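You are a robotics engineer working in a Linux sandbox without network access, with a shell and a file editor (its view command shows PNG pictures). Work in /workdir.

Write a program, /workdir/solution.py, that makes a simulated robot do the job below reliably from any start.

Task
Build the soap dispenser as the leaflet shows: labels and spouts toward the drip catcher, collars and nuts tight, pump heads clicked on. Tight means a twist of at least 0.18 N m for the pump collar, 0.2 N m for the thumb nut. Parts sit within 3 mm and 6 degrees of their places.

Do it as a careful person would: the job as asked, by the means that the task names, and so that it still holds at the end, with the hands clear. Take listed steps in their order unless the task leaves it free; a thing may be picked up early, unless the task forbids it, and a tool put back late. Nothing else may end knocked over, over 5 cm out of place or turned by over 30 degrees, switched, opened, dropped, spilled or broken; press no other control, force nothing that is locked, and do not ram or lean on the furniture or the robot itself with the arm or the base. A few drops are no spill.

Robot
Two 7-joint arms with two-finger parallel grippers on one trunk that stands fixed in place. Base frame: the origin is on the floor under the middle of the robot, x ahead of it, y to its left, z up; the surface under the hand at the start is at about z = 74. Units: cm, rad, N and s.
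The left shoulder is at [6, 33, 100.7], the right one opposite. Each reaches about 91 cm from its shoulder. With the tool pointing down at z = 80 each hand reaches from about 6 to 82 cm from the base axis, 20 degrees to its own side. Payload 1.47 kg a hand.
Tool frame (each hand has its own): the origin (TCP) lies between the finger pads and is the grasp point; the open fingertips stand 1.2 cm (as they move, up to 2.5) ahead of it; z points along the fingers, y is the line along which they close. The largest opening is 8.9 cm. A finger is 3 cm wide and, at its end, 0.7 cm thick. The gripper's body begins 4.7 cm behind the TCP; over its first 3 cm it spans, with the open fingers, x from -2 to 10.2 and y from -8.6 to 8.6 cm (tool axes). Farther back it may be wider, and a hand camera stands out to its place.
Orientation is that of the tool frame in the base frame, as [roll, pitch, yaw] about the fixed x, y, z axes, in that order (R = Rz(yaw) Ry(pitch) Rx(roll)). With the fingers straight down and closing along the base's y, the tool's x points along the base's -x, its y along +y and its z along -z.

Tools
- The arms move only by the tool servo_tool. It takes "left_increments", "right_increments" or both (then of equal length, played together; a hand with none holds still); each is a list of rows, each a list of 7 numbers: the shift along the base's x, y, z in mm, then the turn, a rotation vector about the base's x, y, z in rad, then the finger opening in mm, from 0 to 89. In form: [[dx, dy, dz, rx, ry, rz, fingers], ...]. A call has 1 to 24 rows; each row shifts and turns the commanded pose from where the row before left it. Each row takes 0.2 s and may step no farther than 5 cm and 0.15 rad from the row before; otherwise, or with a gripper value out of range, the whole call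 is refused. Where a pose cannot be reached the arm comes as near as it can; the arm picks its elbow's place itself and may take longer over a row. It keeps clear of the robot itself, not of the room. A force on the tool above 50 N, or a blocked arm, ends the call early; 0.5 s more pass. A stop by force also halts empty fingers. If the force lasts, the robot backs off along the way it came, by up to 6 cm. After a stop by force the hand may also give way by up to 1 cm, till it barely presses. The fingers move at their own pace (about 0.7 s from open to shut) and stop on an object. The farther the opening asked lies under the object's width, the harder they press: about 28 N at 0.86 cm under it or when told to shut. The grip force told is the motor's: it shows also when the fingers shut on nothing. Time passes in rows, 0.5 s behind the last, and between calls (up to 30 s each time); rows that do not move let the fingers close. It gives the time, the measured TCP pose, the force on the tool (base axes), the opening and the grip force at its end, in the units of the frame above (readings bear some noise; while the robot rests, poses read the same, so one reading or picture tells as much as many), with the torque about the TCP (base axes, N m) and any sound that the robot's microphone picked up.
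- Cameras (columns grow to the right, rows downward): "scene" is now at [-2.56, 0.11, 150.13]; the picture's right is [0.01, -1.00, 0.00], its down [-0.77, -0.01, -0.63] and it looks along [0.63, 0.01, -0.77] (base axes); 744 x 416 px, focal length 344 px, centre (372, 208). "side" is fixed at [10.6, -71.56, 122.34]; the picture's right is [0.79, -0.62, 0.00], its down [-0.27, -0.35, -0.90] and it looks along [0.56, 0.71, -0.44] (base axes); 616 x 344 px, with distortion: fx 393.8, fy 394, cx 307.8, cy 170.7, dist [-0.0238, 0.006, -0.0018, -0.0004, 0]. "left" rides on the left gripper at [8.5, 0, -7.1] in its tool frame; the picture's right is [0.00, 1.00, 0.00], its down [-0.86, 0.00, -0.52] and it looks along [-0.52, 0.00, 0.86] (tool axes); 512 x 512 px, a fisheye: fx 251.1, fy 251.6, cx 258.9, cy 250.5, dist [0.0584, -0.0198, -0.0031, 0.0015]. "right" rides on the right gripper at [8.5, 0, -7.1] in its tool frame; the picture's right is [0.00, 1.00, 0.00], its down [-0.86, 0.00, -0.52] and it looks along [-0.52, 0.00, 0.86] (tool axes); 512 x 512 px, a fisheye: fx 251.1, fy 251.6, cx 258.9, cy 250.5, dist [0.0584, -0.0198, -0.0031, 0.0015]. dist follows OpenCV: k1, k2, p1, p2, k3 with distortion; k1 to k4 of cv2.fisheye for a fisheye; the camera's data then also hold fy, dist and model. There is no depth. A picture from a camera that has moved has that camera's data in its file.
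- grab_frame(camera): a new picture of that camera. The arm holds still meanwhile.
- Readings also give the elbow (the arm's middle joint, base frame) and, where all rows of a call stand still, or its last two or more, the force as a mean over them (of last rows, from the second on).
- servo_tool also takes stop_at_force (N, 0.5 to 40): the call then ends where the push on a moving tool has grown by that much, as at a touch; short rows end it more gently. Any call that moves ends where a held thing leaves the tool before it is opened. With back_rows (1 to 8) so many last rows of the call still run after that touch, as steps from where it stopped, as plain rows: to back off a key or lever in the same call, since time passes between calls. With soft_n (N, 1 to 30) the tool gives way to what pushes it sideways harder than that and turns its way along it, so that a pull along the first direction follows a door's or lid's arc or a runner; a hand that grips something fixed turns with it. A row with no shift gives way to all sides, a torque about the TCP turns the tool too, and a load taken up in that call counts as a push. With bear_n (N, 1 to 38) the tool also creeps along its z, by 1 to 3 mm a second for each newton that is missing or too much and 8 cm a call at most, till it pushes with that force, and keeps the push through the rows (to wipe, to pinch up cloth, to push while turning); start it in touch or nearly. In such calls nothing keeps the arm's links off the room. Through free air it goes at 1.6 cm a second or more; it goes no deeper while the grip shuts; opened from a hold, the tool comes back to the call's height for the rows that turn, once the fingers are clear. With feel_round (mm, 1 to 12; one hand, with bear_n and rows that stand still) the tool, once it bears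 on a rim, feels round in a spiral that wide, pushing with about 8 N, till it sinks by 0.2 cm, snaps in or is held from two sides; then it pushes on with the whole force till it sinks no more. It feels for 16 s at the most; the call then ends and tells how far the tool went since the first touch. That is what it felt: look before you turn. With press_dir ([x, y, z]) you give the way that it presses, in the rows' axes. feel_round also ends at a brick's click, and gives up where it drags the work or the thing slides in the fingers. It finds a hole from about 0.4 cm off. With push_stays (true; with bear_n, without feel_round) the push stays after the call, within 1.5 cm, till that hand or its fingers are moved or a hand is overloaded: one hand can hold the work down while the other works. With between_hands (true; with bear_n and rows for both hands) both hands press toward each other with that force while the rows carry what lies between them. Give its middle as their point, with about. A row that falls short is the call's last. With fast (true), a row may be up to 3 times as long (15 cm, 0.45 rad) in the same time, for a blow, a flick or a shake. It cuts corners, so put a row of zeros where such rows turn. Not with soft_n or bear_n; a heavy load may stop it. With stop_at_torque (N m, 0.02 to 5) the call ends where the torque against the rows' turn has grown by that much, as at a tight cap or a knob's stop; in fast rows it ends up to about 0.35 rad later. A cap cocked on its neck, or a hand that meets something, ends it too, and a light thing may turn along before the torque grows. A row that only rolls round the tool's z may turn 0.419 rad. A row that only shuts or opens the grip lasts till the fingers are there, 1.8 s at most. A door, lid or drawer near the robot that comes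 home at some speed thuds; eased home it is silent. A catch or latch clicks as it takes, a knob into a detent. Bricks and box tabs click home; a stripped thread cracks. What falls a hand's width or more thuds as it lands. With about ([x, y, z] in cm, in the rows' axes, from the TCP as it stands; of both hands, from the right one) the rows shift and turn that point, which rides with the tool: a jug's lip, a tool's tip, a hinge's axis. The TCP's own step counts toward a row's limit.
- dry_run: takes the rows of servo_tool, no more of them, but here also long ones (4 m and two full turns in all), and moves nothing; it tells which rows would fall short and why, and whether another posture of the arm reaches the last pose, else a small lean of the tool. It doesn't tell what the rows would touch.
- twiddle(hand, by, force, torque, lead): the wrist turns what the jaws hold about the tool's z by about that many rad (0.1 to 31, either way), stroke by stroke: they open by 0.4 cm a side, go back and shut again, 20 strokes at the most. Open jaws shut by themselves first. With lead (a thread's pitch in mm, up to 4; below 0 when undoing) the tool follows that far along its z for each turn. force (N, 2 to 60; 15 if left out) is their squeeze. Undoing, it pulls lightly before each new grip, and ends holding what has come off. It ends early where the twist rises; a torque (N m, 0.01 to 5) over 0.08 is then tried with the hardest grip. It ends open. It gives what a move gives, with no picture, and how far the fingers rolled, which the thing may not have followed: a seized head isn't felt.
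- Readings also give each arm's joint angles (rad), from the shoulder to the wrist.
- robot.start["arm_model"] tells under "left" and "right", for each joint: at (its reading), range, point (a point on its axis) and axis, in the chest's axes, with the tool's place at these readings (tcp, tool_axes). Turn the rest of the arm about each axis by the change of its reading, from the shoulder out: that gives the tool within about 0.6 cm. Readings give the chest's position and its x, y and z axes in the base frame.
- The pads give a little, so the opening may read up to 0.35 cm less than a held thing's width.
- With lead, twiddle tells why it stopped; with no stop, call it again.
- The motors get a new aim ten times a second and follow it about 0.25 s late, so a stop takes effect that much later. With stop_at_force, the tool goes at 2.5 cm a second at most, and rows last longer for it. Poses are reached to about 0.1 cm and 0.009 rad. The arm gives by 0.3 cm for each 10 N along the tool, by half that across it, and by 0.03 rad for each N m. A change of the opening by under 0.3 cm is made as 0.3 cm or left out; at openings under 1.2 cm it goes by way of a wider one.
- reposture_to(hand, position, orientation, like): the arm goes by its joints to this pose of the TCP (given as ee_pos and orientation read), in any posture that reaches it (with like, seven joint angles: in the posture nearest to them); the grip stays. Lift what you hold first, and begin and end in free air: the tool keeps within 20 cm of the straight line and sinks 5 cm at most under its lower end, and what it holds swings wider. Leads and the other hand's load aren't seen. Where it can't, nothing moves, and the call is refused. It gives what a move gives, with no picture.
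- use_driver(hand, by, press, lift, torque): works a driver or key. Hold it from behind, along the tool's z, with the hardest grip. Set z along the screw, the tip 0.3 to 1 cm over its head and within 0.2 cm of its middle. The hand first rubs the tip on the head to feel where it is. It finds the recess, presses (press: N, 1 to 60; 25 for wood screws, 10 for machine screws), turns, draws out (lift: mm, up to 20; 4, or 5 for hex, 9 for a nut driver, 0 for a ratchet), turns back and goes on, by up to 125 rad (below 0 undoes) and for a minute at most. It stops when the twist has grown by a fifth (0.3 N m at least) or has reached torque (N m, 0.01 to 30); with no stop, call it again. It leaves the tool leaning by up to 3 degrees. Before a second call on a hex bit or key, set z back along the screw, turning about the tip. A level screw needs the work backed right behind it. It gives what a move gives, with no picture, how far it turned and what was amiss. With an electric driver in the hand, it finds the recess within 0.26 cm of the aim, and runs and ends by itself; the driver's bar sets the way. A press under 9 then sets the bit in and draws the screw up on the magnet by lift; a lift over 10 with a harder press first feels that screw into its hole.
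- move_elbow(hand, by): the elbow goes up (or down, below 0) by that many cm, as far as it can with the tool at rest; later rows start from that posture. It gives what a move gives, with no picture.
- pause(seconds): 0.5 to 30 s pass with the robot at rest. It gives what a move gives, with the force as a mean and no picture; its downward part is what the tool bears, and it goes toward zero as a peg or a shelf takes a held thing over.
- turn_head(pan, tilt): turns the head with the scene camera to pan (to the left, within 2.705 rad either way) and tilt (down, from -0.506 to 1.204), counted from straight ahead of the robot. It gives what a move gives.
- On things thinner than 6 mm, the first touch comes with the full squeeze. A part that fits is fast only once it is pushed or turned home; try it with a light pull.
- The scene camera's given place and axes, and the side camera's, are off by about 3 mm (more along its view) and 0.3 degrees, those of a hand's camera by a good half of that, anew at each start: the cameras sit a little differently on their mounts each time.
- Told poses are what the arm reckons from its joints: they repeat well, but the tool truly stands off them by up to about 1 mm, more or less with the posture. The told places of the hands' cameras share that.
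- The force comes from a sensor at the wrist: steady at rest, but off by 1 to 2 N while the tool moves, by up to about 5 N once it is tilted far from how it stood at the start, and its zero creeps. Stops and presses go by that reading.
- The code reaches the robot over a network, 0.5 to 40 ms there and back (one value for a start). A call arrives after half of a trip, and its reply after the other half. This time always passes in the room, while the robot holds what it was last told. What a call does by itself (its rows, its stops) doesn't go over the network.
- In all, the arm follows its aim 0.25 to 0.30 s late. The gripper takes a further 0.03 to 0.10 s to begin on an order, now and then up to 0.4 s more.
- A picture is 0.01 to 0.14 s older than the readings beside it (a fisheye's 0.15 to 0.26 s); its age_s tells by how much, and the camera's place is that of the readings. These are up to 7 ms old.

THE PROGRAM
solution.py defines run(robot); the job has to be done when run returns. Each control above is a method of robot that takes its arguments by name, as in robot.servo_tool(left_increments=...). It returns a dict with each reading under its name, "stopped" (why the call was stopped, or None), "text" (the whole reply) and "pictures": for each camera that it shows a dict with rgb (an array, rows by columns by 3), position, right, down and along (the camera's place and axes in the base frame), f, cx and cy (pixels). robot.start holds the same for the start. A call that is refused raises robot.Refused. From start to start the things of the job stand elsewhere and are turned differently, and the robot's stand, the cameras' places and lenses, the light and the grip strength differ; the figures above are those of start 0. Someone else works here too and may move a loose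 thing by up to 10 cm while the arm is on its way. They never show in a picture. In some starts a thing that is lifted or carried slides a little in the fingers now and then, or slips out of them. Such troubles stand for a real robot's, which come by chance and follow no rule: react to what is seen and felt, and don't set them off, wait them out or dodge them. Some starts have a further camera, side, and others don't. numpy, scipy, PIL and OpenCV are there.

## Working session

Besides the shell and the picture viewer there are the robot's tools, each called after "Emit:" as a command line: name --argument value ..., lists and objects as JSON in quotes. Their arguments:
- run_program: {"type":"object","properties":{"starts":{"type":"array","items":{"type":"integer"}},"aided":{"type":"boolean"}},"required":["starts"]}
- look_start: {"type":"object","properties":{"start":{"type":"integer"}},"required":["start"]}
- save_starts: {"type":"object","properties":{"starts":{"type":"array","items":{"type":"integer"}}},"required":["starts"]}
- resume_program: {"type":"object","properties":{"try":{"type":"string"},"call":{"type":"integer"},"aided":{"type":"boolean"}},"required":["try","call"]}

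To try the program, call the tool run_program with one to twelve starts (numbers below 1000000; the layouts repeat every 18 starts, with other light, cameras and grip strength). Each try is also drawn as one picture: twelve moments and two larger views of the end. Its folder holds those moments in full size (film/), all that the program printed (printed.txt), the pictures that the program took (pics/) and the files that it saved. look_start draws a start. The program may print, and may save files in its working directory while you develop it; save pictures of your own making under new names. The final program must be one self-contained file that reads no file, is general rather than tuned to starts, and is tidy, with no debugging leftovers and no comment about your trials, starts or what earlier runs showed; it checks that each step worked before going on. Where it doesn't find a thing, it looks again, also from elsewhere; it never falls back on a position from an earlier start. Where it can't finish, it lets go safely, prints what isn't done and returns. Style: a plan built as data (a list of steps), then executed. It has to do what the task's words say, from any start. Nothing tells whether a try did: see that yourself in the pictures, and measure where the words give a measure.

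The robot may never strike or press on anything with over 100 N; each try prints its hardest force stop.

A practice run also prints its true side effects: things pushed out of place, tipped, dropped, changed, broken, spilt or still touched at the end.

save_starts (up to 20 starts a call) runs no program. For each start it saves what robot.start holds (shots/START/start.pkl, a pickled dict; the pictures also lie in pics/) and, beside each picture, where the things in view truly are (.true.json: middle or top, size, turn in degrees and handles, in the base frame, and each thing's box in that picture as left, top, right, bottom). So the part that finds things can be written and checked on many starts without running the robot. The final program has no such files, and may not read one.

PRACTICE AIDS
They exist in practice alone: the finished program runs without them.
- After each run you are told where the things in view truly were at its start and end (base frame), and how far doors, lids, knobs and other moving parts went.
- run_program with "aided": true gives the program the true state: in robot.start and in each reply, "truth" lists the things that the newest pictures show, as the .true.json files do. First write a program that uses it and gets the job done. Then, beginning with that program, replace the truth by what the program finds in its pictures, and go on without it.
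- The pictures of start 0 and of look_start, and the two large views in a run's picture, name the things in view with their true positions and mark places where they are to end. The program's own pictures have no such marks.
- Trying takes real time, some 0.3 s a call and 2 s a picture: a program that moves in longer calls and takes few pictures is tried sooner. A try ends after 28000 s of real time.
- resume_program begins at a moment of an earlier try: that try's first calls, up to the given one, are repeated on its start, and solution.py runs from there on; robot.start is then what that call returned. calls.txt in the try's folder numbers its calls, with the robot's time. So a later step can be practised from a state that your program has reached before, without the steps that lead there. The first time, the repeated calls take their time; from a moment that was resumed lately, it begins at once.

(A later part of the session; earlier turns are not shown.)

```bash
cd /workdir; cat src/e_find.py src/f_hand.py
```

```text
# ---------------------------------------------------------------- finding things

def around(pose, half):
    x, y = pose[:2, 3]
    return x - half, x + half, y - half, y + half


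def chart(kind, views, points):
    """The views laid over the points: edge direction (as a doubled angle) and likeness of colour."""
    total, weights = np.zeros(points.shape[:2] + (3,)), np.full(points.shape[:2], 0.003)
    for view in views:
        weight = view.worth(points)
        if weight.max() > 0:
            image = cv2.GaussianBlur(view.sample(view.colours, view.project(points)), (0, 0), 0.6)
            along_x, along_y = np.gradient(image * (1, 2, 2), axis=(0, 1))
            power = (along_x ** 2 + along_y ** 2).sum(2) + 0.05 ** 2
            total += weight[..., None] * np.dstack([(along_y ** 2 - along_x ** 2).sum(2) / power,
                                                    -2 * (along_x * along_y).sum(2) / power,
                                                    kind.tint.likeness(image)])
            weights += weight
    return cv2.GaussianBlur((total / weights[..., None]).astype(np.float32), (0, 0), 0.7)


def stencil(kind, yaw):
    """The kernel that answers to a thing of this kind, so turned, in a chart."""
    rims = np.vstack(kind.shape.rims + kind.shape.soft_rims)
    rims = rims[np.abs(rims[:, 2] - kind.face[0, 2]) < 0.7]
    half = int(np.abs(np.hypot(*np.vstack([rims[:, :2], kind.beside[:, :2]]).T)).max() / kind.cell) + 2
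    kernel = np.zeros((2 * half + 1, 2 * half + 1, 3), np.float32)
    doubled = 2 * (np.arctan2(rims[:, 4], rims[:, 3]) + yaw)
    for points, layer, weight in ((rims, 0, np.cos(doubled)), (rims, 1, np.sin(doubled)),
                                  (kind.face, 2, 0.8), (kind.beside, 2, -0.4)):
        cells = (points[:, :3] @ turn(UP * yaw).T / kind.cell).round().astype(int) + half
        np.add.at(kernel, (cells[:, 0], cells[:, 1], layer), weight / len(points))
    return kernel


def suspects(kind, views, area, z, count, yaws=None):
    """The likeliest poses in the area of a thing of this kind with its foot at z."""
    if yaws is None:
        yaws = np.arange(0, kind.period, 1.8 * kind.cell / kind.shape.radius) if kind.period else [0.0]
    rim = int(kind.shape.radius / kind.cell) + 8
    points = grid(np.add(area, np.array([-1, 1, -1, 1]) * rim * kind.cell), kind.cell, z + kind.face[0, 2])
    layers = cv2.split(chart(kind, views, points))
    points = points[rim:-rim, rim:-rim]
    best, turned = np.full(points.shape[:2], -1.0), np.zeros(points.shape[:2])
    for yaw in yaws:
        answer = sum(cv2.filter2D(layer, -1, kernel) for layer, kernel
                     in zip(layers, cv2.split(stencil(kind, yaw))))[rim:-rim, rim:-rim]
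        turned[answer > best] = yaw
        best = np.maximum(best, answer)
    poses = []
    while len(poses) < count and best.max() > 0.1:
        peak = np.unravel_index(best.argmax(), best.shape)
        poses.append(upright(*points[peak][:2], z, turned[peak]))
        best[np.linalg.norm(points - points[peak], axis=2) < 2] = -1
    return poses + [pose @ upright(0, 0, 0, math.pi) for pose in poses if kind.standing]


def colouring(kind, pose, view):
    """How well the colour at the pose suits this kind, up to 1. It counts less where a fallen part may glare."""
    face, least = apply(pose, kind.face), 0.7 if kind.standing else 0.35
    colours = view.sample(view.colours, view.project(face))[view.sees(face)]
    return np.interp(kind.tint.likeness(colours).mean(), (0, 0.7), (least, 1)) if len(colours) else 1.0


def examine(kind, pose, view, swing=0.1):
    """Fit a resting thing in one view; gives how well its edges show (0 to 1), the share seen and the pose."""
    twists = np.vstack([np.eye(6)[2], kind.twists])
    fitted = fit(kind.shape, pose, [view], twists, (0.08, 0.7, 0.7, swing)[:len(twists)])
    edges, share = support(kind.shape, fitted, view)
    return edges * min(1.0, share / 0.25), share, shifted(fitted, (pose - fitted)[2, 3] * UP)


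def sinking(kind, pose, view):
    """How far under this pose the view shows a thing that can only have gone straight down."""
    tries = [fit(kind.shape, shifted(pose, -depth * UP), [view], np.eye(6)[:3], (0.1, 0.1, 0.2), (5, 3, 2))
             for depth in (0, 0.4, 0.8, 1.2)]
    best = max(tries, key=lambda p: support(kind.shape, p, view)[0] - 0.15 * abs(p[2, 3] - pose[2, 3]))
    sight = apply(pose, kind.face).mean(0) - view.eye
    gauge = UP - 0.7 * sight * sight[2] / (sight @ sight)      # a camera is least sure along its line of sight
    return (pose - best)[:3, 3] @ gauge / gauge[2]


def label_votes(kind, pose, view):
    """For each side of a bottle, a quarter turn apart from -x on: above 0 if it shows the label."""
    votes = np.zeros(4)
    for side in range(4):
        facing = pose @ upright(0, 0, 0, side * math.pi / 2)
        label, plain = (apply(facing, [(-2.7, y, z) for y in np.linspace(-1.3, 1.3, 5) for z in heights])
                        for heights in ((4.2, 5.0, 6.0, 6.8), (2.2, 2.5, 2.8, 8.1)))
        sight = apply(inverse(facing), view.eye) - (-2.7, 0, 5)
        square = -sight[0] / np.linalg.norm(sight)
        pixels = square * view.focal[0] / np.linalg.norm(sight)
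        if square > 0.22 and pixels > 1.3 and view.sees(label).mean() > 0.7 and view.sees(plain).mean() > 0.2:
            inner, outer = (np.median(view.sample(view.colours, view.project(p))[view.sees(p), 0])
                            for p in (label, plain))
            contrast = (inner - outer) * (-1 if kind is CONDITIONER else 1)
            votes[side] = np.clip((contrast - 0.4) / 0.25, -1, 1) * min(1.0, pixels / 2.5, square / 0.4)
    return votes


def calibrate(pose, views):
    """Fit the base and the hands' camera mounts to the base's and the fingers' edges in (hand, view) pairs."""
    spread = np.r_[3, 3, 0.1, np.tile([0.1, 0.1, 0.2] + [0.003] * 3, 2), np.full(3 * len(views), 0.06)]
    state, fingers = np.zeros(len(spread)), finger_outline()
    mounts = {"left": slice(3, 9), "right": slice(9, 15)}
    for reach in (10, 6, 4, 3, 2, 2):
        base, rows = moved(pose, state[:3] @ BASE.twists), []
        for i, (hand, view) in enumerate(views):
            mount, arm_error = mounts[hand], slice(15 + 3 * i, 18 + 3 * i)
            axes = np.kron(np.eye(2), view.remount(moved(np.eye(4), state[mount])).pose[:3, :3].T)
            own = view.unmasked().find_edges(fingers, view.tool, reach)
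            room = view.find_edges(BASE.shape, shifted(base, state[arm_error]), reach)
            for edges in (own, room) if reach < 10 else (own,):
                slopes = np.zeros((len(edges[0]), len(state)))
                slopes[:, mount] = -view.drift(*edges[:2], axes, view.eye)
                if edges is room:
                    slopes[:, :3] = view.drift(*edges[:2], BASE.twists, base[:3, 3])
                    slopes[:, arm_error] = view.drift(*edges[:2], np.eye(6)[:3], base[:3, 3])
                rows.append((slopes, *edges[2:]))
        state += robust_step(*map(np.concatenate, zip(*rows)), reach, state, spread)
    return (moved(pose, state[:3] @ BASE.twists),
            {hand: moved(np.eye(4), state[mount]) for hand, mount in mounts.items()})


# ---------------------------------------------------------------- the hands

HANDS = ("left", "right")
SIDE = {"left": 1, "right": -1}
SHOULDER = {hand: np.array([6.0, 33.0 * SIDE[hand], 100.7]) for hand in HANDS}
FINGERS_DOWN = np.diag([1.0, -1.0, -1.0])
CAMERA = np.array([8.5, 0.0, -7.1])
WIDE_OPEN = 8.9
LEAST_REACH = 0.7
MOST_ACROSS = 28.0         # how far a hand may go over to the side where the other one waits


def tool_pose(state):
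    """From x, y, z, the heading of the camera's side, and the fingers' lean that way and to its left."""
    x, y, z, yaw, ahead, aside = state
    return frame((x, y, z), turn(UP * yaw) @ turn((aside, -ahead, 0)) @ FINGERS_DOWN)


def tool_state(pose, near):
    """The inverse of tool_pose, with the heading wound up to lie nearest to the given one."""
    lean = math.acos(np.clip(-pose[2, 2], -1, 1)) * heading(bearing(pose[:3, 2]))
    yaw = near + wrap(yaw_of(turn(np.cross(UP, lean)) @ pose[:3, :3]) - near)
    return np.array([*pose[:3, 3], yaw, lean @ heading(yaw), lean @ heading(yaw + math.pi / 2)])


def outward(hand, point):
    return bearing(np.subtract(point[:2], SHOULDER[hand][:2]))


def easy_heading(hand, point):
    """The heading that leaves the wrist the most room to roll either way."""
    return outward(hand, point) - SIDE[hand] * rad(20)


def spare_reach(hand, poses):
    axis = poses[..., :3, 2]
    flange = poses[..., :3, 3] - 24.68 * axis - SHOULDER[hand]
    along = (flange * axis).sum(-1)
    return 64.89 - np.hypot(along, np.linalg.norm(flange - along[..., None] * axis, axis=-1) - 7.6)


def elbow_room(poses):
    """How far the fingers and the hand's camera stay outside the robot's own space."""
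    points = np.stack([poses[..., :2, 3], poses[..., :2, 3] + poses[..., :2, :3] @ CAMERA])
    shoulder = np.hypot(points[..., 0] - SHOULDER["left"][0], np.abs(points[..., 1]) - SHOULDER["left"][1])
    return np.minimum(shoulder - 20.5, points[..., 0] - 19).min(0)


def strain(hand, poses):
    """What these poses cost the arm in stretch, roll and a straight wrist; infinite if out of bounds."""
    x, y, z = np.moveaxis(poses[..., :3, 3] - SHOULDER[hand], -1, 0)
    way, out = np.arctan2(y, x), np.hypot(x, y)
    roll = wrap(np.arctan2(poses[..., 0, 1], -poses[..., 1, 1]) - way + SIDE[hand] * rad(20))
    lean = np.arcsin(np.clip((poses[..., 0, 2] * x + poses[..., 1, 2] * y) / out, -1, 1))
    aside = np.abs(poses[..., 1, 2] * x - poses[..., 0, 2] * y) / out
    wrist = out + 1j * z + (24.68j - 7.6) * np.exp(1j * lean)
    span = np.abs(wrist)
    bend = np.angle(wrist) - np.arccos(np.clip((344 + span ** 2) / (70.2 * span), -1, 1)) + rad(77) - lean
    spare, room = spare_reach(hand, poses), elbow_room(poses)
    cost = ((roll / 2.2) ** 4 + 0.1 * roll ** 2 + 0.3 * np.maximum(2.2 - spare, 0) ** 2
            + 0.8 * np.minimum(np.arctan2(aside + 0.05, bend), 1.4) ** 2 + 3 * aside ** 2
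            + 0.08 * np.maximum(5 - room, 0) ** 2)
    flange = poses[..., :3, 3] - 24.68 * poses[..., :3, 2]
    across = np.maximum(-SIDE[hand] * poses[..., 1, 3] + 4, -SIDE[hand] * flange[..., 1])
    possible = ((spare > LEAST_REACH) & (np.abs(roll) < rad(135)) & (span > 17) & (room > 0)
                & (flange[..., 2] - 7.6 * np.sin(lean) > TABLE + 14) & (across < MOST_ACROSS))
    return np.where(possible, cost, np.inf)


def in_reach(hand, pose):
    """The pose, brought toward the shoulder or away from the robot as far as the arm needs."""
    while spare_reach(hand, pose) < LEAST_REACH:
        pose = shifted(pose, -0.2 * heading(outward(hand, pose[:3, 3])))
    while elbow_room(pose) < 0:
        pose = shifted(pose, (0.2, 0, 0))
    return pose


def leaned_out(hand, pose):
    """The pose, leaned about its TCP as far as the arm needs to reach it."""
    swing = np.cross(heading(outward(hand, pose[:3, 3])), UP)
    for angle in np.radians(np.arange(0, 30, 0.5)):
        leaned = moved(pose, np.r_[0, 0, 0, angle * swing])
        if spare_reach(hand, leaned) >= LEAST_REACH:
            break
    return in_reach(hand, leaned)


def viewpoint(hand, eye, target):
    """The cost of putting the hand's camera at the eye with the target in plain view, and the pose for it."""
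    poses = np.array([tool_pose((0, 0, 0, outward(hand, eye) + rad(swing), rad(lean), 0))
                      for swing in range(-105, 106, 15) for lean in (0, 10, 20, 30)])
    poses[:, :3, 3] = eye - poses[:, :3, :3] @ CAMERA
    x, y, z = ((target - eye) @ poses[:, :3, :3]).T
    off_centre = ((np.arctan2(x, z) + rad(10)) / rad(22)) ** 2 + (np.arctan2(y, z) / rad(42)) ** 2
    costs = strain(hand, poses) + off_centre ** 2
    return costs.min(), poses[costs.argmin()]


@cache
def hand_skin(opening):
    """Points all over the fingers, the gripper, its camera and the wrist, in the tool frame."""
    fingers = np.vstack([box_points(*box, 0.8 if i == 0 else 1.2) for i, box in enumerate(finger_boxes(opening))])
    rest = [((-2, -5.05, -7.7), (2, 5.05, -4.7), 1.4), ((-3.8, -5.2, -17), (3.8, 5.2, -7.7), 1.7),
            ((6.3, -2.1, -9.5), (10.3, 2.1, -4.7), 1.4), ((3, -2, -14), (10, 2, -8), 2.0),
            ((-5.5, -5.5, -30), (5.5, 5.5, -17), 3.0)]
    return np.vstack([fingers, fingers * (1, -1, 1), *(box_points(*box) for box in rest)])


HOVER = 7.0


@dataclass(frozen=True)
class Handling:
    """How a part is held and set in its place."""
    width: float               # between the pads
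    opening: float             # on the way in and out
    tips: float                # height of the fingertips over the part's foot
    entry: float               # the straight way down to its seat
    slack: float               # how far over its seat it may come to rest
    standoff: float            # how far the hand stands back to see the seat
    turns: tuple = (0,)        # turns of the part that are as good as none (degrees)
    headings: tuple = (0, 180)
    leans: tuple = (0, 5, 10, 15, 20, 25, 30)
    points: tuple = ((0, 0),)
    slants: tuple = (0,)       # leans along the line of the grip, good only for setting it aside
    droop: float = 0.0         # how far it tips when it hangs from one wall

    def grasp(self, point, yaw, lean, slant):
        back = 1.05 * np.clip(lean / rad(30), -1, 1)
        height = self.tips + (1.5 - abs(back)) * abs(math.sin(lean)) + self.width / 2 * abs(math.sin(slant))
        tool = tool_pose((*point, height, yaw, lean, slant))
        return shifted(tool, -tool[:3, :3] @ (-back, 0, fingertip(self.width)))

    def sag(self, grasp):
        """How the part tips about the fingertips, in its own frame, once it hangs from them."""
        pivot = np.array([grasp[0, 3], 0, self.tips + 0.4])
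        tilt = turn((0, -rad(self.droop) * np.sign(pivot[0]), 0))
        return frame(pivot - tilt @ pivot, tilt)

    @cached_property
    def grasps(self):
        """Tool poses in the part's frame, how little each is liked, and whether it is slanted."""
        options = [(point, *np.radians(angles)) for point in self.points
                   for angles in product(self.headings, self.leans, self.slants)]
        return (np.array([self.grasp(*option) for option in options]),
                np.array([2 * lean ** 2 + (y / 10) ** 2 + 20 * abs(slant) for (_, y), _, lean, slant in options]),
                np.array([slant != 0 for *_, slant in options]))


ALL_ROUND = tuple(range(0, 360, 15))
HANDLING = {
    CATCHER: Handling(0.3, 2.5, 0.8, 3.0, 0.3, 4.0, (0, 180), (90, 270), (0, 8, 16),
                      ((-1.87, 0), (1.87, 0)), droop=4.5),
    **dict.fromkeys(BOTTLES, Handling(2.46, 4.4, 9.5, 3.6, 0.5, 7.0, (0,), tuple(range(0, 360, 10)),
                                      (0, 8, 16, 24, 32, 40, 46, 52))),
    TUBE: Handling(1.38, 3.2, 10.05, 11.0, 0.4, 3.0, ALL_ROUND, ALL_ROUND, (15, 22, 28, 35)),
    COLLAR: Handling(3.19, 4.5, 0.3, 5.8, 0.55, 4.0, ALL_ROUND, ALL_ROUND),
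    BAR: Handling(4.99, 6.3, 0.15, 7.0, 0.5, 3.0, (0, 180), (90, 270), (0, 8, 16, 25),
                  tuple((0, y) for y in (-10, -7, -3.5, 0, 3.5, 7, 10)), (0, -3, 3, -6, 6)),
    NUT: Handling(2.56, 4.0, 0.25, 2.4, 0.5, 3.5, ALL_ROUND, ALL_ROUND, (0, 5, 10, 15, 20, 25, 30, 35)),
    HEAD: Handling(2.39, 4.0, 0.5, 2.6, 0.9, 3.5, (0,), (-20, -10, 0, 10, 20)),
    **{FALLEN[bottle]: Handling(5.35, 7.0, 1.3, 4.0, 0.6, 3.0, (), (0, 180), (0, 35, 45, 55), ((1.8, 0),))
       for bottle in BOTTLES},
    FALLEN[TUBE]: Handling(1.38, 3.2, 0.15, 11.0, 0.5, 3.0, ALL_ROUND, (0, 180), (-18, -10, 0, 35, 45),
                           ((5.3, 0),)),
}
```

```bash
cd /workdir; cat src/h_plan.py src/i_arm.py; cat drop2.py; cat debug.py
```

```text
# ---------------------------------------------------------------- planning

@dataclass(frozen=True, eq=False)
class Leg:
    """One pick and place: the hand, its pose in the part's frame, and where the part goes."""
    cost: float
    hand: str
    grasp: np.ndarray
    goal: np.ndarray
    last: bool


def crowding(tool, rise, opening, things):
    """How tight it is for the hand at this pose and on the way up from it; infinite if it would touch."""
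    skin = apply(tool, hand_skin(opening))
    room = gaps(np.vstack([skin + z * UP for z in np.linspace(0, rise, 4)]), things)
    return np.inf if room.min() < 0.05 else (np.maximum(1.2 - room[1:], 0) ** 2).sum()


def strains(poses, grasps, rise):
    """By hand, pose of the part and grasp."""
    tools = poses[:, None] @ grasps
    return np.array([np.maximum(strain(hand, tools), strain(hand, shifted(tools, rise * UP))) for hand in HANDS])


class Planner:
    """Chooses how to move one thing among the others."""

    def __init__(self, thing, others, avoid=None):
        self.thing, self.others, self.avoid, self.handling = thing, others, avoid, HANDLING[thing.kind]
        self.grasps, self.dislike, slanted = self.handling.grasps
        self.carried = np.array([inverse(self.handling.sag(grasp)) @ grasp for grasp in self.grasps])
        self.unfit = np.where(slanted, np.inf, 0)
        self.pick = strains(thing.pose[None], self.grasps, HOVER) + self.dislike
        for leg in thing.tried:
            self.pick[HANDS.index(leg.hand), 0] += np.linalg.norm(self.grasps - leg.grasp, axis=(1, 2)) < 0.7
        self.pick_room = cache(lambda grasp: self.room(thing.pose @ self.grasps[grasp], HOVER))

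    def room(self, tool, rise):
        return crowding(tool, rise, self.handling.opening, self.others)

    def cheapest(self, costs, poses, rise, last):
        best, tried = None, 0
        for index in np.argsort(costs, axis=None):
            hand, pose, grasp = np.unravel_index(index, costs.shape)
            cost = costs[hand, pose, grasp]
            if cost >= (best.cost if best else np.inf) or tried > (60 if best else 600):
                break
            cost += self.pick_room(grasp)
            if cost < (best.cost if best else np.inf):
                cost, tried = cost + self.room(poses[pose] @ self.carried[grasp], rise), tried + 1
                if cost < (best.cost if best else np.inf):
                    best = Leg(cost, HANDS[hand], self.grasps[grasp], poses[pose], last)
        return best

    def direct(self, goals):
        swing = np.array([0.05 * (turn_between(goal, self.thing.pose) ** 2).sum() for goal in goals])
        rise = self.handling.entry
        costs = self.pick + strains(goals, self.carried, rise) + swing[:, None] + self.unfit
        return self.cheapest(costs, goals, rise, True)

    def free_spots(self, standing=False):
        """Poses on the open table where the thing could be set down, or stood up, and what each costs."""
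        thing, poses, costs = self.thing, [], []
        kind = thing.part if standing else thing.kind
        outline = kind.shape.skin[::3]
        for x, y, _ in grid((35, 62, -42, 55), 5, 0).reshape(-1, 3):
            for yaw in np.arange(0, math.pi if kind.period == math.pi else 2 * math.pi, math.pi / 6):
                pose = upright(x, y, TABLE, yaw)
                points = apply(pose, outline)
                room = np.array([points[:, 0].min() - 24] + [
                    min(solid.gap(apply(inverse(other.pose), points)).min() for solid in other.kind.shape.solids[:2])
                    - (9 if other is self.avoid else 4 if other.kind.shape.height > 4 else 0)
                    for other in self.others if apart(other.pose, pose) < 12 + other.radius + thing.radius])
                if room.min() > 1.5:
                    poses.append(pose @ kind.attitude @ inverse(thing.kind.attitude))
                    costs.append((np.maximum(5 - room, 0) ** 2).sum() / 10 + 0.02 * apart(pose, thing.pose))
        return np.reshape(poses, (-1, 4, 4)), np.array(costs)

    def aside(self, goals=None, standing=False):
        """A leg to a free spot; with goals, to one from which a second leg reaches them."""
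        poses, costs = self.free_spots(standing)
        if self.thing.kind is TUBE or not len(poses):
            return None
        rest = strains(poses, self.carried, HOVER)
        if goals is not None:
            put = strains(goals, self.carried, self.handling.entry) + self.dislike + self.unfit
            onward = np.full(put.shape, np.inf)
            for index in np.argsort(put, axis=None)[:min(200, np.isfinite(put).sum())]:
                at = np.unravel_index(index, put.shape)
                onward[at] = put[at] + self.room(goals[at[1]] @ self.carried[at[2]], self.handling.entry)
            costs = costs + (rest + onward.min(1, keepdims=True, initial=np.inf)).min((0, 2))
        return self.cheapest(self.pick + rest + costs[:, None] + 2, poses, HOVER, False)

    def toward(self, goal):
        """The next leg that brings the thing toward its goal, or None. A fallen bottle is stood up first."""
        if self.handling.turns:
            goals = np.array([goal @ upright(0, 0, 0, rad(angle)) for angle in self.handling.turns])
            goals = goals @ inverse(self.thing.kind.attitude)
            legs = [self.direct(goals)]
        else:
            goals, legs = self.free_spots(standing=True)[0], [self.aside(standing=True)]
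        if not legs[0] or legs[0].cost > (9 if self.thing.kind.standing else 6):
            legs.append(self.aside(goals))
        return min(filter(None, legs), key=lambda leg: leg.cost, default=None)


def from_above(hand, thing, yaw, rise=0.0):
    """The tool pose for screwing a ring, or so far over it: as upright as the arm can reach it."""
    handling = HANDLING[thing.kind]
    pads, grip = fingertip(handling.width) - 0.6, thing.pose[:3, 3] + (handling.tips + 0.7 + rise) * UP
    pose = leaned_out(hand, tool_pose((*grip + pads * UP, yaw, 0, 0)))
    return shifted(pose, (grip - apply(pose, (0, 0, pads))) * (1, 1, 0))


def way_between(hand, start, end):
    """Tool poses about 1.5 cm apart from one tool state to another, all within reach."""
    count = math.ceil(max(np.linalg.norm(end[:3] - start[:3]) / 1.5, np.linalg.norm(end[3:] - start[3:]) / 0.1, 1))
    return [in_reach(hand, tool_pose(state)) for state in np.linspace(start, end, count + 1)[1:]]


def route(hand, start, end, skin, things):
    """The lowest way up, across and down between two tool states that keeps the skin clear, or None.

    Gives the states at its corners. Near its ends it may pass as close to things as the ends do.
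    """
    def room(pose):
        return gaps(apply(pose, skin), things)

    ends = [(pose, room(pose)) for pose in map(tool_pose, (start, end))]

    def clear(pose, margin):
        need = np.minimum(*(there + margin / 8 * apart(pose, at) for at, there in ends))
        return (room(pose) > np.minimum(need, margin) - 0.25).all()

    lowest = max(start[2], end[2])
    for margin, height, back in product((1.6, 0.7), np.arange(lowest, max(lowest, 109) + 0.1, 2.0), (0, 10)):
        tops = [np.r_[state[0] - back * (state[0] > 50), state[1], height, state[3:]] for state in (start, end)]
        states = [start, *tops, end]
        if all(room(tool_pose(top)).min() > 0.1 for top in tops) and all(
                clear(pose, margin) for a, b in zip(states, states[1:]) for pose in way_between(hand, a, b)):
            return states[1:]
    return None


# ---------------------------------------------------------------- moving the arms

class Setback(Exception):
    """Something didn't go as meant; the step may be tried again."""


class Dropped(Setback):
    pass


class FellShort(Setback):
    pass


class Arm:
    def __init__(self, robot, hand, readings):
        self.robot, self.hand, self.readings = robot, hand, readings
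        self.mount = np.eye(4)
        self.aim, self.opening = self.pose, min(self.width, WIDE_OPEN)

    @property
    def pose(self):
        rotation = Rotation.from_euler("xyz", self.readings[f"{self.hand}_orientation"]).as_matrix()
        return frame(self.readings[f"{self.hand}_ee_pos"], rotation)

    @property
    def width(self):
        return self.readings[f"{self.hand}_grip_width"]

    @property
    def joints(self):
        return self.readings[f"{self.hand}_joint angles"]

    @property
    def state(self):
        return tool_state(self.aim, outward(self.hand, self.aim[:3, 3]) + SIDE[self.hand] * self.joints[6])

    @property
    def wound_up(self):
        """Whether the upper arm or the forearm has rolled far, which soon runs a joint to its end."""
        return abs(self.joints[2]) > 1.0 or abs(self.joints[4]) > 1.3

    def note(self, reply):
        self.readings.update({key: value for key, value in reply.items() if key != "pictures"})
        return reply

    def play(self, poses, **options):
        """Play one row for each pose. Tells whether a touch that was asked for ended them."""
        self.heard = ""
        while poses:
            batch, poses = poses[:24], poses[24:]
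            rows = [[*map(float, 10 * (new[:3, 3] - old[:3, 3])), *map(float, turn_between(new, old)),
                     10.0 * self.opening] for old, new in zip([self.aim, *batch], batch)]
            reply = self.note(self.robot.servo_tool(**{f"{self.hand}_increments": rows}, **options))
            self.heard += str(reply.get("heard", ""))
            short = "out of reach" in reply["text"]
            self.aim = self.pose if reply["stopped"] or short or "bear_n" in options else batch[-1]
            why = reply["stopped"] or ""
            if "left the tool" in why:
                raise Dropped("it slipped out of the fingers")
            if "as much as was asked" in why or ("feel_round" in options and "its limit" not in why):
                return True
            if why:
                raise Setback(why)
            if short:
                raise FellShort("the arm fell short")
        return False

    def follow(self, states, pace=3.5):
        """Go straight from each tool state to the next, easing in and out, and come to rest."""
        poses, state = [], self.state
        for end in states:
            span = max(np.linalg.norm(end[:3] - state[:3]) / pace, np.abs(end[3:] - state[3:]).sum() / 0.13)
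            if span > 1e-3:
                steps = np.ones(math.ceil(span) + 1)
                steps[[0, -1]] = 0.5
                poses += [in_reach(self.hand, tool_pose(state + share * (end - state)))
                          for share in np.cumsum(steps) / steps.sum()]
                poses.append(poses[-1])
            state = end
        poses += 2 * (poses[-1:] or [self.aim])
        self.play(subdivided(self.aim, poses))
        off = np.linalg.norm(self.pose[:3, 3] - self.aim[:3, 3])
        self.aim = blend(self.aim, self.pose, np.interp(off, (0.08, 0.2), (0.35, 1)))

    def glide(self, *poses, pace=2.5):
        self.follow([tool_state(pose, self.state[3]) for pose in poses], pace)

    def rise(self, height, pace=2.5):
        self.glide(shifted(self.aim, height * UP), pace=pace)

    def lower(self, goal, force, beyond=0.0):
        """Go gently to the goal and so far beyond, unless touching. Gives how far over the goal it ended."""
        way = max(self.aim[2, 3] - goal[2, 3], 0.1)
        left = np.r_[np.arange(way - 0.5, 2.7, -0.5), np.arange(min(way, 2.7), -beyond, -0.15), -beyond]
        self.play([shifted(blend(goal, self.aim, max(z, 0) / way), min(z, 0) * UP) for z in left],
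                  stop_at_force=force)
        return self.pose[2, 3] - goal[2, 3]

    def pull(self, height, force):
        """Go gently up; tells whether something held the hand back."""
        return self.play([shifted(self.aim, z * UP) for z in np.linspace(0, height, math.ceil(height / 0.4) + 1)[1:]],
                         stop_at_force=force)

    def press(self, force, rows=6, **options):
        self.play([self.aim] * rows, bear_n=force, press_dir=[0, 0, -1], **options)

    def unwind(self, pose):
        """Go by the joints to a pose that heads straight ahead, in the arm's plainest posture."""
        way = -SIDE[self.hand] * outward(self.hand, pose[:3, 3])
        with suppress(self.robot.Refused):
            self.note(self.robot.reposture_to(
                hand=self.hand, position=pose[:3, 3].tolist(), like=[way, 0.2, 0.0, 1.7, 0.0, 1.0, way],
                orientation=Rotation.from_matrix(pose[:3, :3]).as_euler("xyz").tolist()))
        self.aim = self.pose

    def grip(self, opening):
        self.opening = opening
        self.play([self.aim] * 3)

    def twiddle(self, **options):
        """Gives how far the fingers rolled and why they stopped."""
        reply = self.note(self.robot.twiddle(hand=self.hand, **options))
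        self.aim, self.opening = self.pose, self.width
        return float(reply.get("fingers rolled", 0)), reply["stopped"] or ""

    def look(self):
        picture = self.robot.grab_frame(camera=self.hand)["pictures"][self.hand]
        return View(picture, self.pose, self.width).remount(self.mount)


def blend(first, second, share):
    return moved(first, share * np.r_[second[:3, 3] - first[:3, 3], turn_between(second, first)])


def subdivided(start, poses):
    """The poses, with more between them wherever a step is too long for one row."""
    out = []
    for old, new in zip([start, *poses], poses):
        count = math.ceil(max(np.linalg.norm(new[:3, 3] - old[:3, 3]) / 4.8,
                              np.linalg.norm(turn_between(new, old)) / 0.145, 1))
        out += [blend(old, new, k / count) for k in range(1, count)] + [new]
    return out
def _nt(b, place): return True
Builder.tighten = _nt
ATTEMPTS = 5
_DONE = {}; _sd0 = Builder.set_down
def _sd(b, goal, height, bed=None):
    arm, thing = b.hold.arm, b.hold.thing; key = _S['step']; rng = np.random.default_rng(int(abs(arm.aim[0, 3]) * 1000))
    if bed is None or _DONE.get(key, 0) >= (2 if thing.part in BOTTLES + (CATCHER,) else 1) or not _WANT(thing.part, rng): return _sd0(b, goal, height, bed)
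    _DONE[key] = _DONE.get(key, 0) + 1
    entry = shifted(goal @ inverse(b.hold.pose), height * UP); off = b.stand_off(entry); poses = []; play = arm.play
    arm.play = lambda p, **k: poses.extend(p); aim = arm.aim
    b.go(arm, off); del arm.play; arm.aim = aim
    poses = poses[:-3] + [blend(off, entry, s) for s in (0.3, 0.6)]
    k = int(rng.integers(max(1, len(poses) - 8), len(poses))); arm.play(poses[:max(0, k - 10)])
    batch = poses[max(0, k - 10):k + 3]; first = k - max(0, k - 10) - 1
    rows = [[*map(float, 10 * (new[:3, 3] - old[:3, 3])), *map(float, turn_between(new, old)), 0.0 if i < first else min(89, 10 * arm.width + 15)] for i, (old, new) in enumerate(zip([arm.aim, *batch], batch))]
    rows += [[0] * 6 + rows[-1][6:]] * 2
    arm.note(b.robot.servo_tool(**{arm.hand + '_increments': rows})); arm.aim = arm.pose; arm.opening = rows[-1][6] / 10
    arm.rise(3); raise Dropped(f'test drop {_DONE[key]}')
Builder.set_down = _sd
_WANT = lambda part, rng: True
_ps0 = Builder.persist
def _ps(b, action):
    step = action.__closure__[1].cell_contents if isinstance(action.__closure__[1].cell_contents, Step) else action.__closure__[0].cell_contents
    place = step.arguments[0]
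    if (place.on and place.on not in b.built) or (step.action is Builder.aim_spout and place not in b.built): return
    try: _ps0(b, action)
    except Setback as e:
        print(f'SKIP {e}')
        try: b.recover(e)
        except Setback: b.hold = None
        b.world.things = [t for t in b.world.things if t.sure or not t.loose]
Builder.persist = _ps
_lp0 = Builder.loose_parts
def _lp(b, kind):
    parts = _lp0(b, kind)
    if not parts: raise Setback('none left')
    return parts
Builder.loose_parts = _lp
_sk0 = Builder.seek
def _sk(b, thing):
    lr = b.look_round; b.look_round = lambda s: []
    try: _sk0(b, thing)
    except Setback:
        b.world.things.remove(thing); print('LOST', thing.name); raise
    finally: del b.look_round
Builder.seek = _sk


# ================= DEBUG ADD-ON =================
import pickle as _pk, time as _tm, traceback as _tb, builtins as _bi
np.set_printoptions(precision=2, suppress=True, linewidth=200)
_LOG = open('log.txt', 'w'); _S = dict(n=0, truth=None, b=None, calls=0)
_KN = {v: k for k, v in list(globals().items()) if isinstance(v, Kind)}
_KN.update({v: f'FALLEN[{_KN[k]}]' for k, v in FALLEN.items()})
def _log(*a): _bi.print(*a, file=_LOG, flush=True)
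def _clock(): return _S['b'].arms['left'].readings['clock'] if _S['b'] else 0
def print(*a):
    _log(f'## {_clock()}', *a)
    if not str(a[0]).startswith(('put', 'keep', 'tighten', 'aim', '  rolled')):
        if (a[0], _S.get('step')) != _S.get('last') or 'slipped' in a[0]: _bi.print(int(_clock()), str(_S.get('step'))[4:-9], ' '.join(map(str, a))[:60].replace('  again:', '-'))
        _S['last'] = (a[0], _S.get('step'))
    elif a[0][0] != ' ': _S['step'] = a[0]
def _fp(p): return f'({p[0,3]:.2f},{p[1,3]:.2f},{p[2,3]:.2f} y{math.degrees(yaw_of(p)):.1f} t{math.degrees(math.acos(min(1,abs(p[2,2])))):.1f})'
class _Robot:
    def __init__(s, r): s._r = r; s.start = r.start; s.Refused = r.Refused
    def __getattr__(s, name):
        def call(**k):
            rep = getattr(s._r, name)(**k); _S['calls'] += 1
            if name == 'grab_frame':
                _S['truth'] = rep.get('truth'); _S['n'] += 1; b = _S['b']; pic = rep['pictures'][k['camera']]
                arm = b.arms.get(k['camera'])
                _pk.dump(dict(pic={**pic, 'rgb': cv2.imencode('.png', np.asarray(pic['rgb']))[1]}, tool=arm and arm.pose, width=arm and arm.width, mount=arm and arm.mount, truth=rep.get('truth'),
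                              things=[(t.name, _KN[t.kind], t.pose, t.loose, t.sure) for t in b.world.things],
                              hold=b.hold and (b.hold.thing.name, b.hold.pose, None)), open(f'v{_S["n"]:03d}.pkl', 'wb'))
                _log(f'[{_S["calls"]}] look v{_S["n"]:03d} {k["camera"]}')
            elif name != 'turn_head':
                h = k.get('hand') or ('left' if 'left_increments' in k else 'right'); rows = k.get(h + '_increments', []); k = {a: b for a, b in k.items() if a not in ('position', 'orientation', 'like')}
                f = lambda v: ','.join(f'{x:g}' for x in v)
                st = tool_state(frame(rep[h + '_ee_pos'], Rotation.from_euler('xyz', rep[h + '_orientation']).as_matrix()), 0)
                extra = [l[:150] for l in rep['text'].split('\n') if not l.startswith(('left_', 'right_', 'chest', 'head pan', 'clock', 'left joints', 'right joints', 'stops so far'))]
                extra = [l.replace("the force on the tool changed by as much as was asked", 'TOUCH').split('; the commanded')[0] for l in extra]
                j = rep[h + '_joint angles']
                _log(f'[{_S["calls"]}] {rep["clock"]} {h[0]} {name[:5]} n{len(rows)}', ' '.join(f'{a[:4]}={b:.3g}' for a, b in k.items() if 'incr' not in a and a not in ('hand', 'press_dir')), 'p', f(rep[h + '_ee_pos']), 'a', f(np.degrees(st[3:]).round(1)),
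                     'F', f(rep[h + '_ft_force']), 'w', rep[h + '_grip_width'], 'j', f(np.round(j, 1)), 'e', round(rep[h + '_elbow'][2]), *extra)
            return rep
        return call
def _true(thing):
    T = [t for t in _S['truth'] or [] if thing.name.split()[-1] in t['name']]
    if not T: return ''
    t = min(T, key=lambda t: math.hypot(t['centre'][0] - thing.pose[0, 3], t['centre'][1] - thing.pose[1, 3]))
    return f"TRUE {t['centre'][:2]} z{t['foot_top_z']} y{(t['yaw'] + 270) % 360 - 180} t{t['tilt']}"
def _wrap(owner, name, after):
    old = getattr(owner, name) if owner else globals()[name]
    def new(*a, **k):
        t = _tm.process_time(); out = old(*a, **k); after(out, _tm.process_time() - t, *a, **k); return out
    setattr(owner, name, new) if owner else globals().__setitem__(name, new)
_ex0 = examine
_wrap(None, 'examine', lambda o, t, kind, *a: _S.__setitem__('ex', o))
_wrap(World, 'pin', lambda o, t, w, th, *v: _log(f'   pin {th.name} {o} m{_S["ex"][0]:.2f} s{_S["ex"][1]:.2f}', _fp(_S['ex'][2]), _true(th)))
_wrap(World, 'refind', lambda o, t, w, th, *a: _log(f'   refind {th.name} {o} {"FALLEN" if th.kind.standing else ""} {t:.0f}s', _fp(th.pose), _true(th)))
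_wrap(World, 'read_label', lambda o, t, w, th, *a: _log(f'   label {th.name} {o}', _fp(th.pose), _true(th)))
_wrap(World, 'discover', lambda o, t, w, n, kind, *a, **k: _log(f'   discover {n} {o} {t:.1f}s', *[_fp(x.pose) for x in w.of(kind)]))
_wrap(Builder, 'confirm', lambda o, t, b, th, v: _log(f'   confirm {th.name} m{_S["ex"][0]:.2f} s{_S["ex"][1]:.2f}', _fp(th.pose), '->', _fp(o), _true(th)))
def _based(o, t, b, th, v):
    m, sh, p = _ex0(BASE, b.base.pose, b.world.screened(v, BASE, b.base.pose, b.base)); _log(f'   base m{m:.2f} s{sh:.2f}', _fp(p))
_wrap(Builder, 'confirm', _based)
_wrap(Planner, 'toward', lambda o, t, p, g: _log(f'   plan {p.thing.name} {t:.1f}s', o and f'{o.cost:.1f} {o.hand[0]} {o.last} {_fp(o.goal)} {np.degrees(tool_state(p.thing.pose @ o.grasp, 0)[3:]).round()} {np.degrees(tool_state(o.goal @ o.grasp, 0)[3]):.0f}'))
_wrap(None, 'calibrate', lambda o, t, *a: _log('   calibrate', _fp(o[0]), *[(h, m[:3, 3], Rotation.from_matrix(m[:3, :3]).as_rotvec() * 1000) for h, m in o[1].items()]))
_wrap(None, 'sinking', lambda o, t, kind, *a: _log(f'   sinking {_KN[kind]} {o:.2f}'))
_wrap(Builder, 'follow_slide', lambda o, t, b, v: _log('   held', b.hold.thing.name, 'SLID' if o else '', _fp(b.hold.thing.pose), _true(b.hold.thing)))
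_wrap(Builder, 'find_label', lambda o, t, b, th: _log(f'   find_label {th.name} {o} {t:.1f}s'))
_wrap(Arm, 'lower', lambda o, t, a, g, *r: _log(f'   lower over {o:.2f} goal', g[:3, 3]))
_bi0 = Builder.__init__
def _init(b, robot): _bi0(b, robot); _S['b'] = b
Builder.__init__ = _init
_run = run
def run(robot):
    try: _run(_Robot(robot))
    except Exception:
        _log(_tb.format_exc()); raise
    _bi.print('cpu', round(_tm.process_time()))
```

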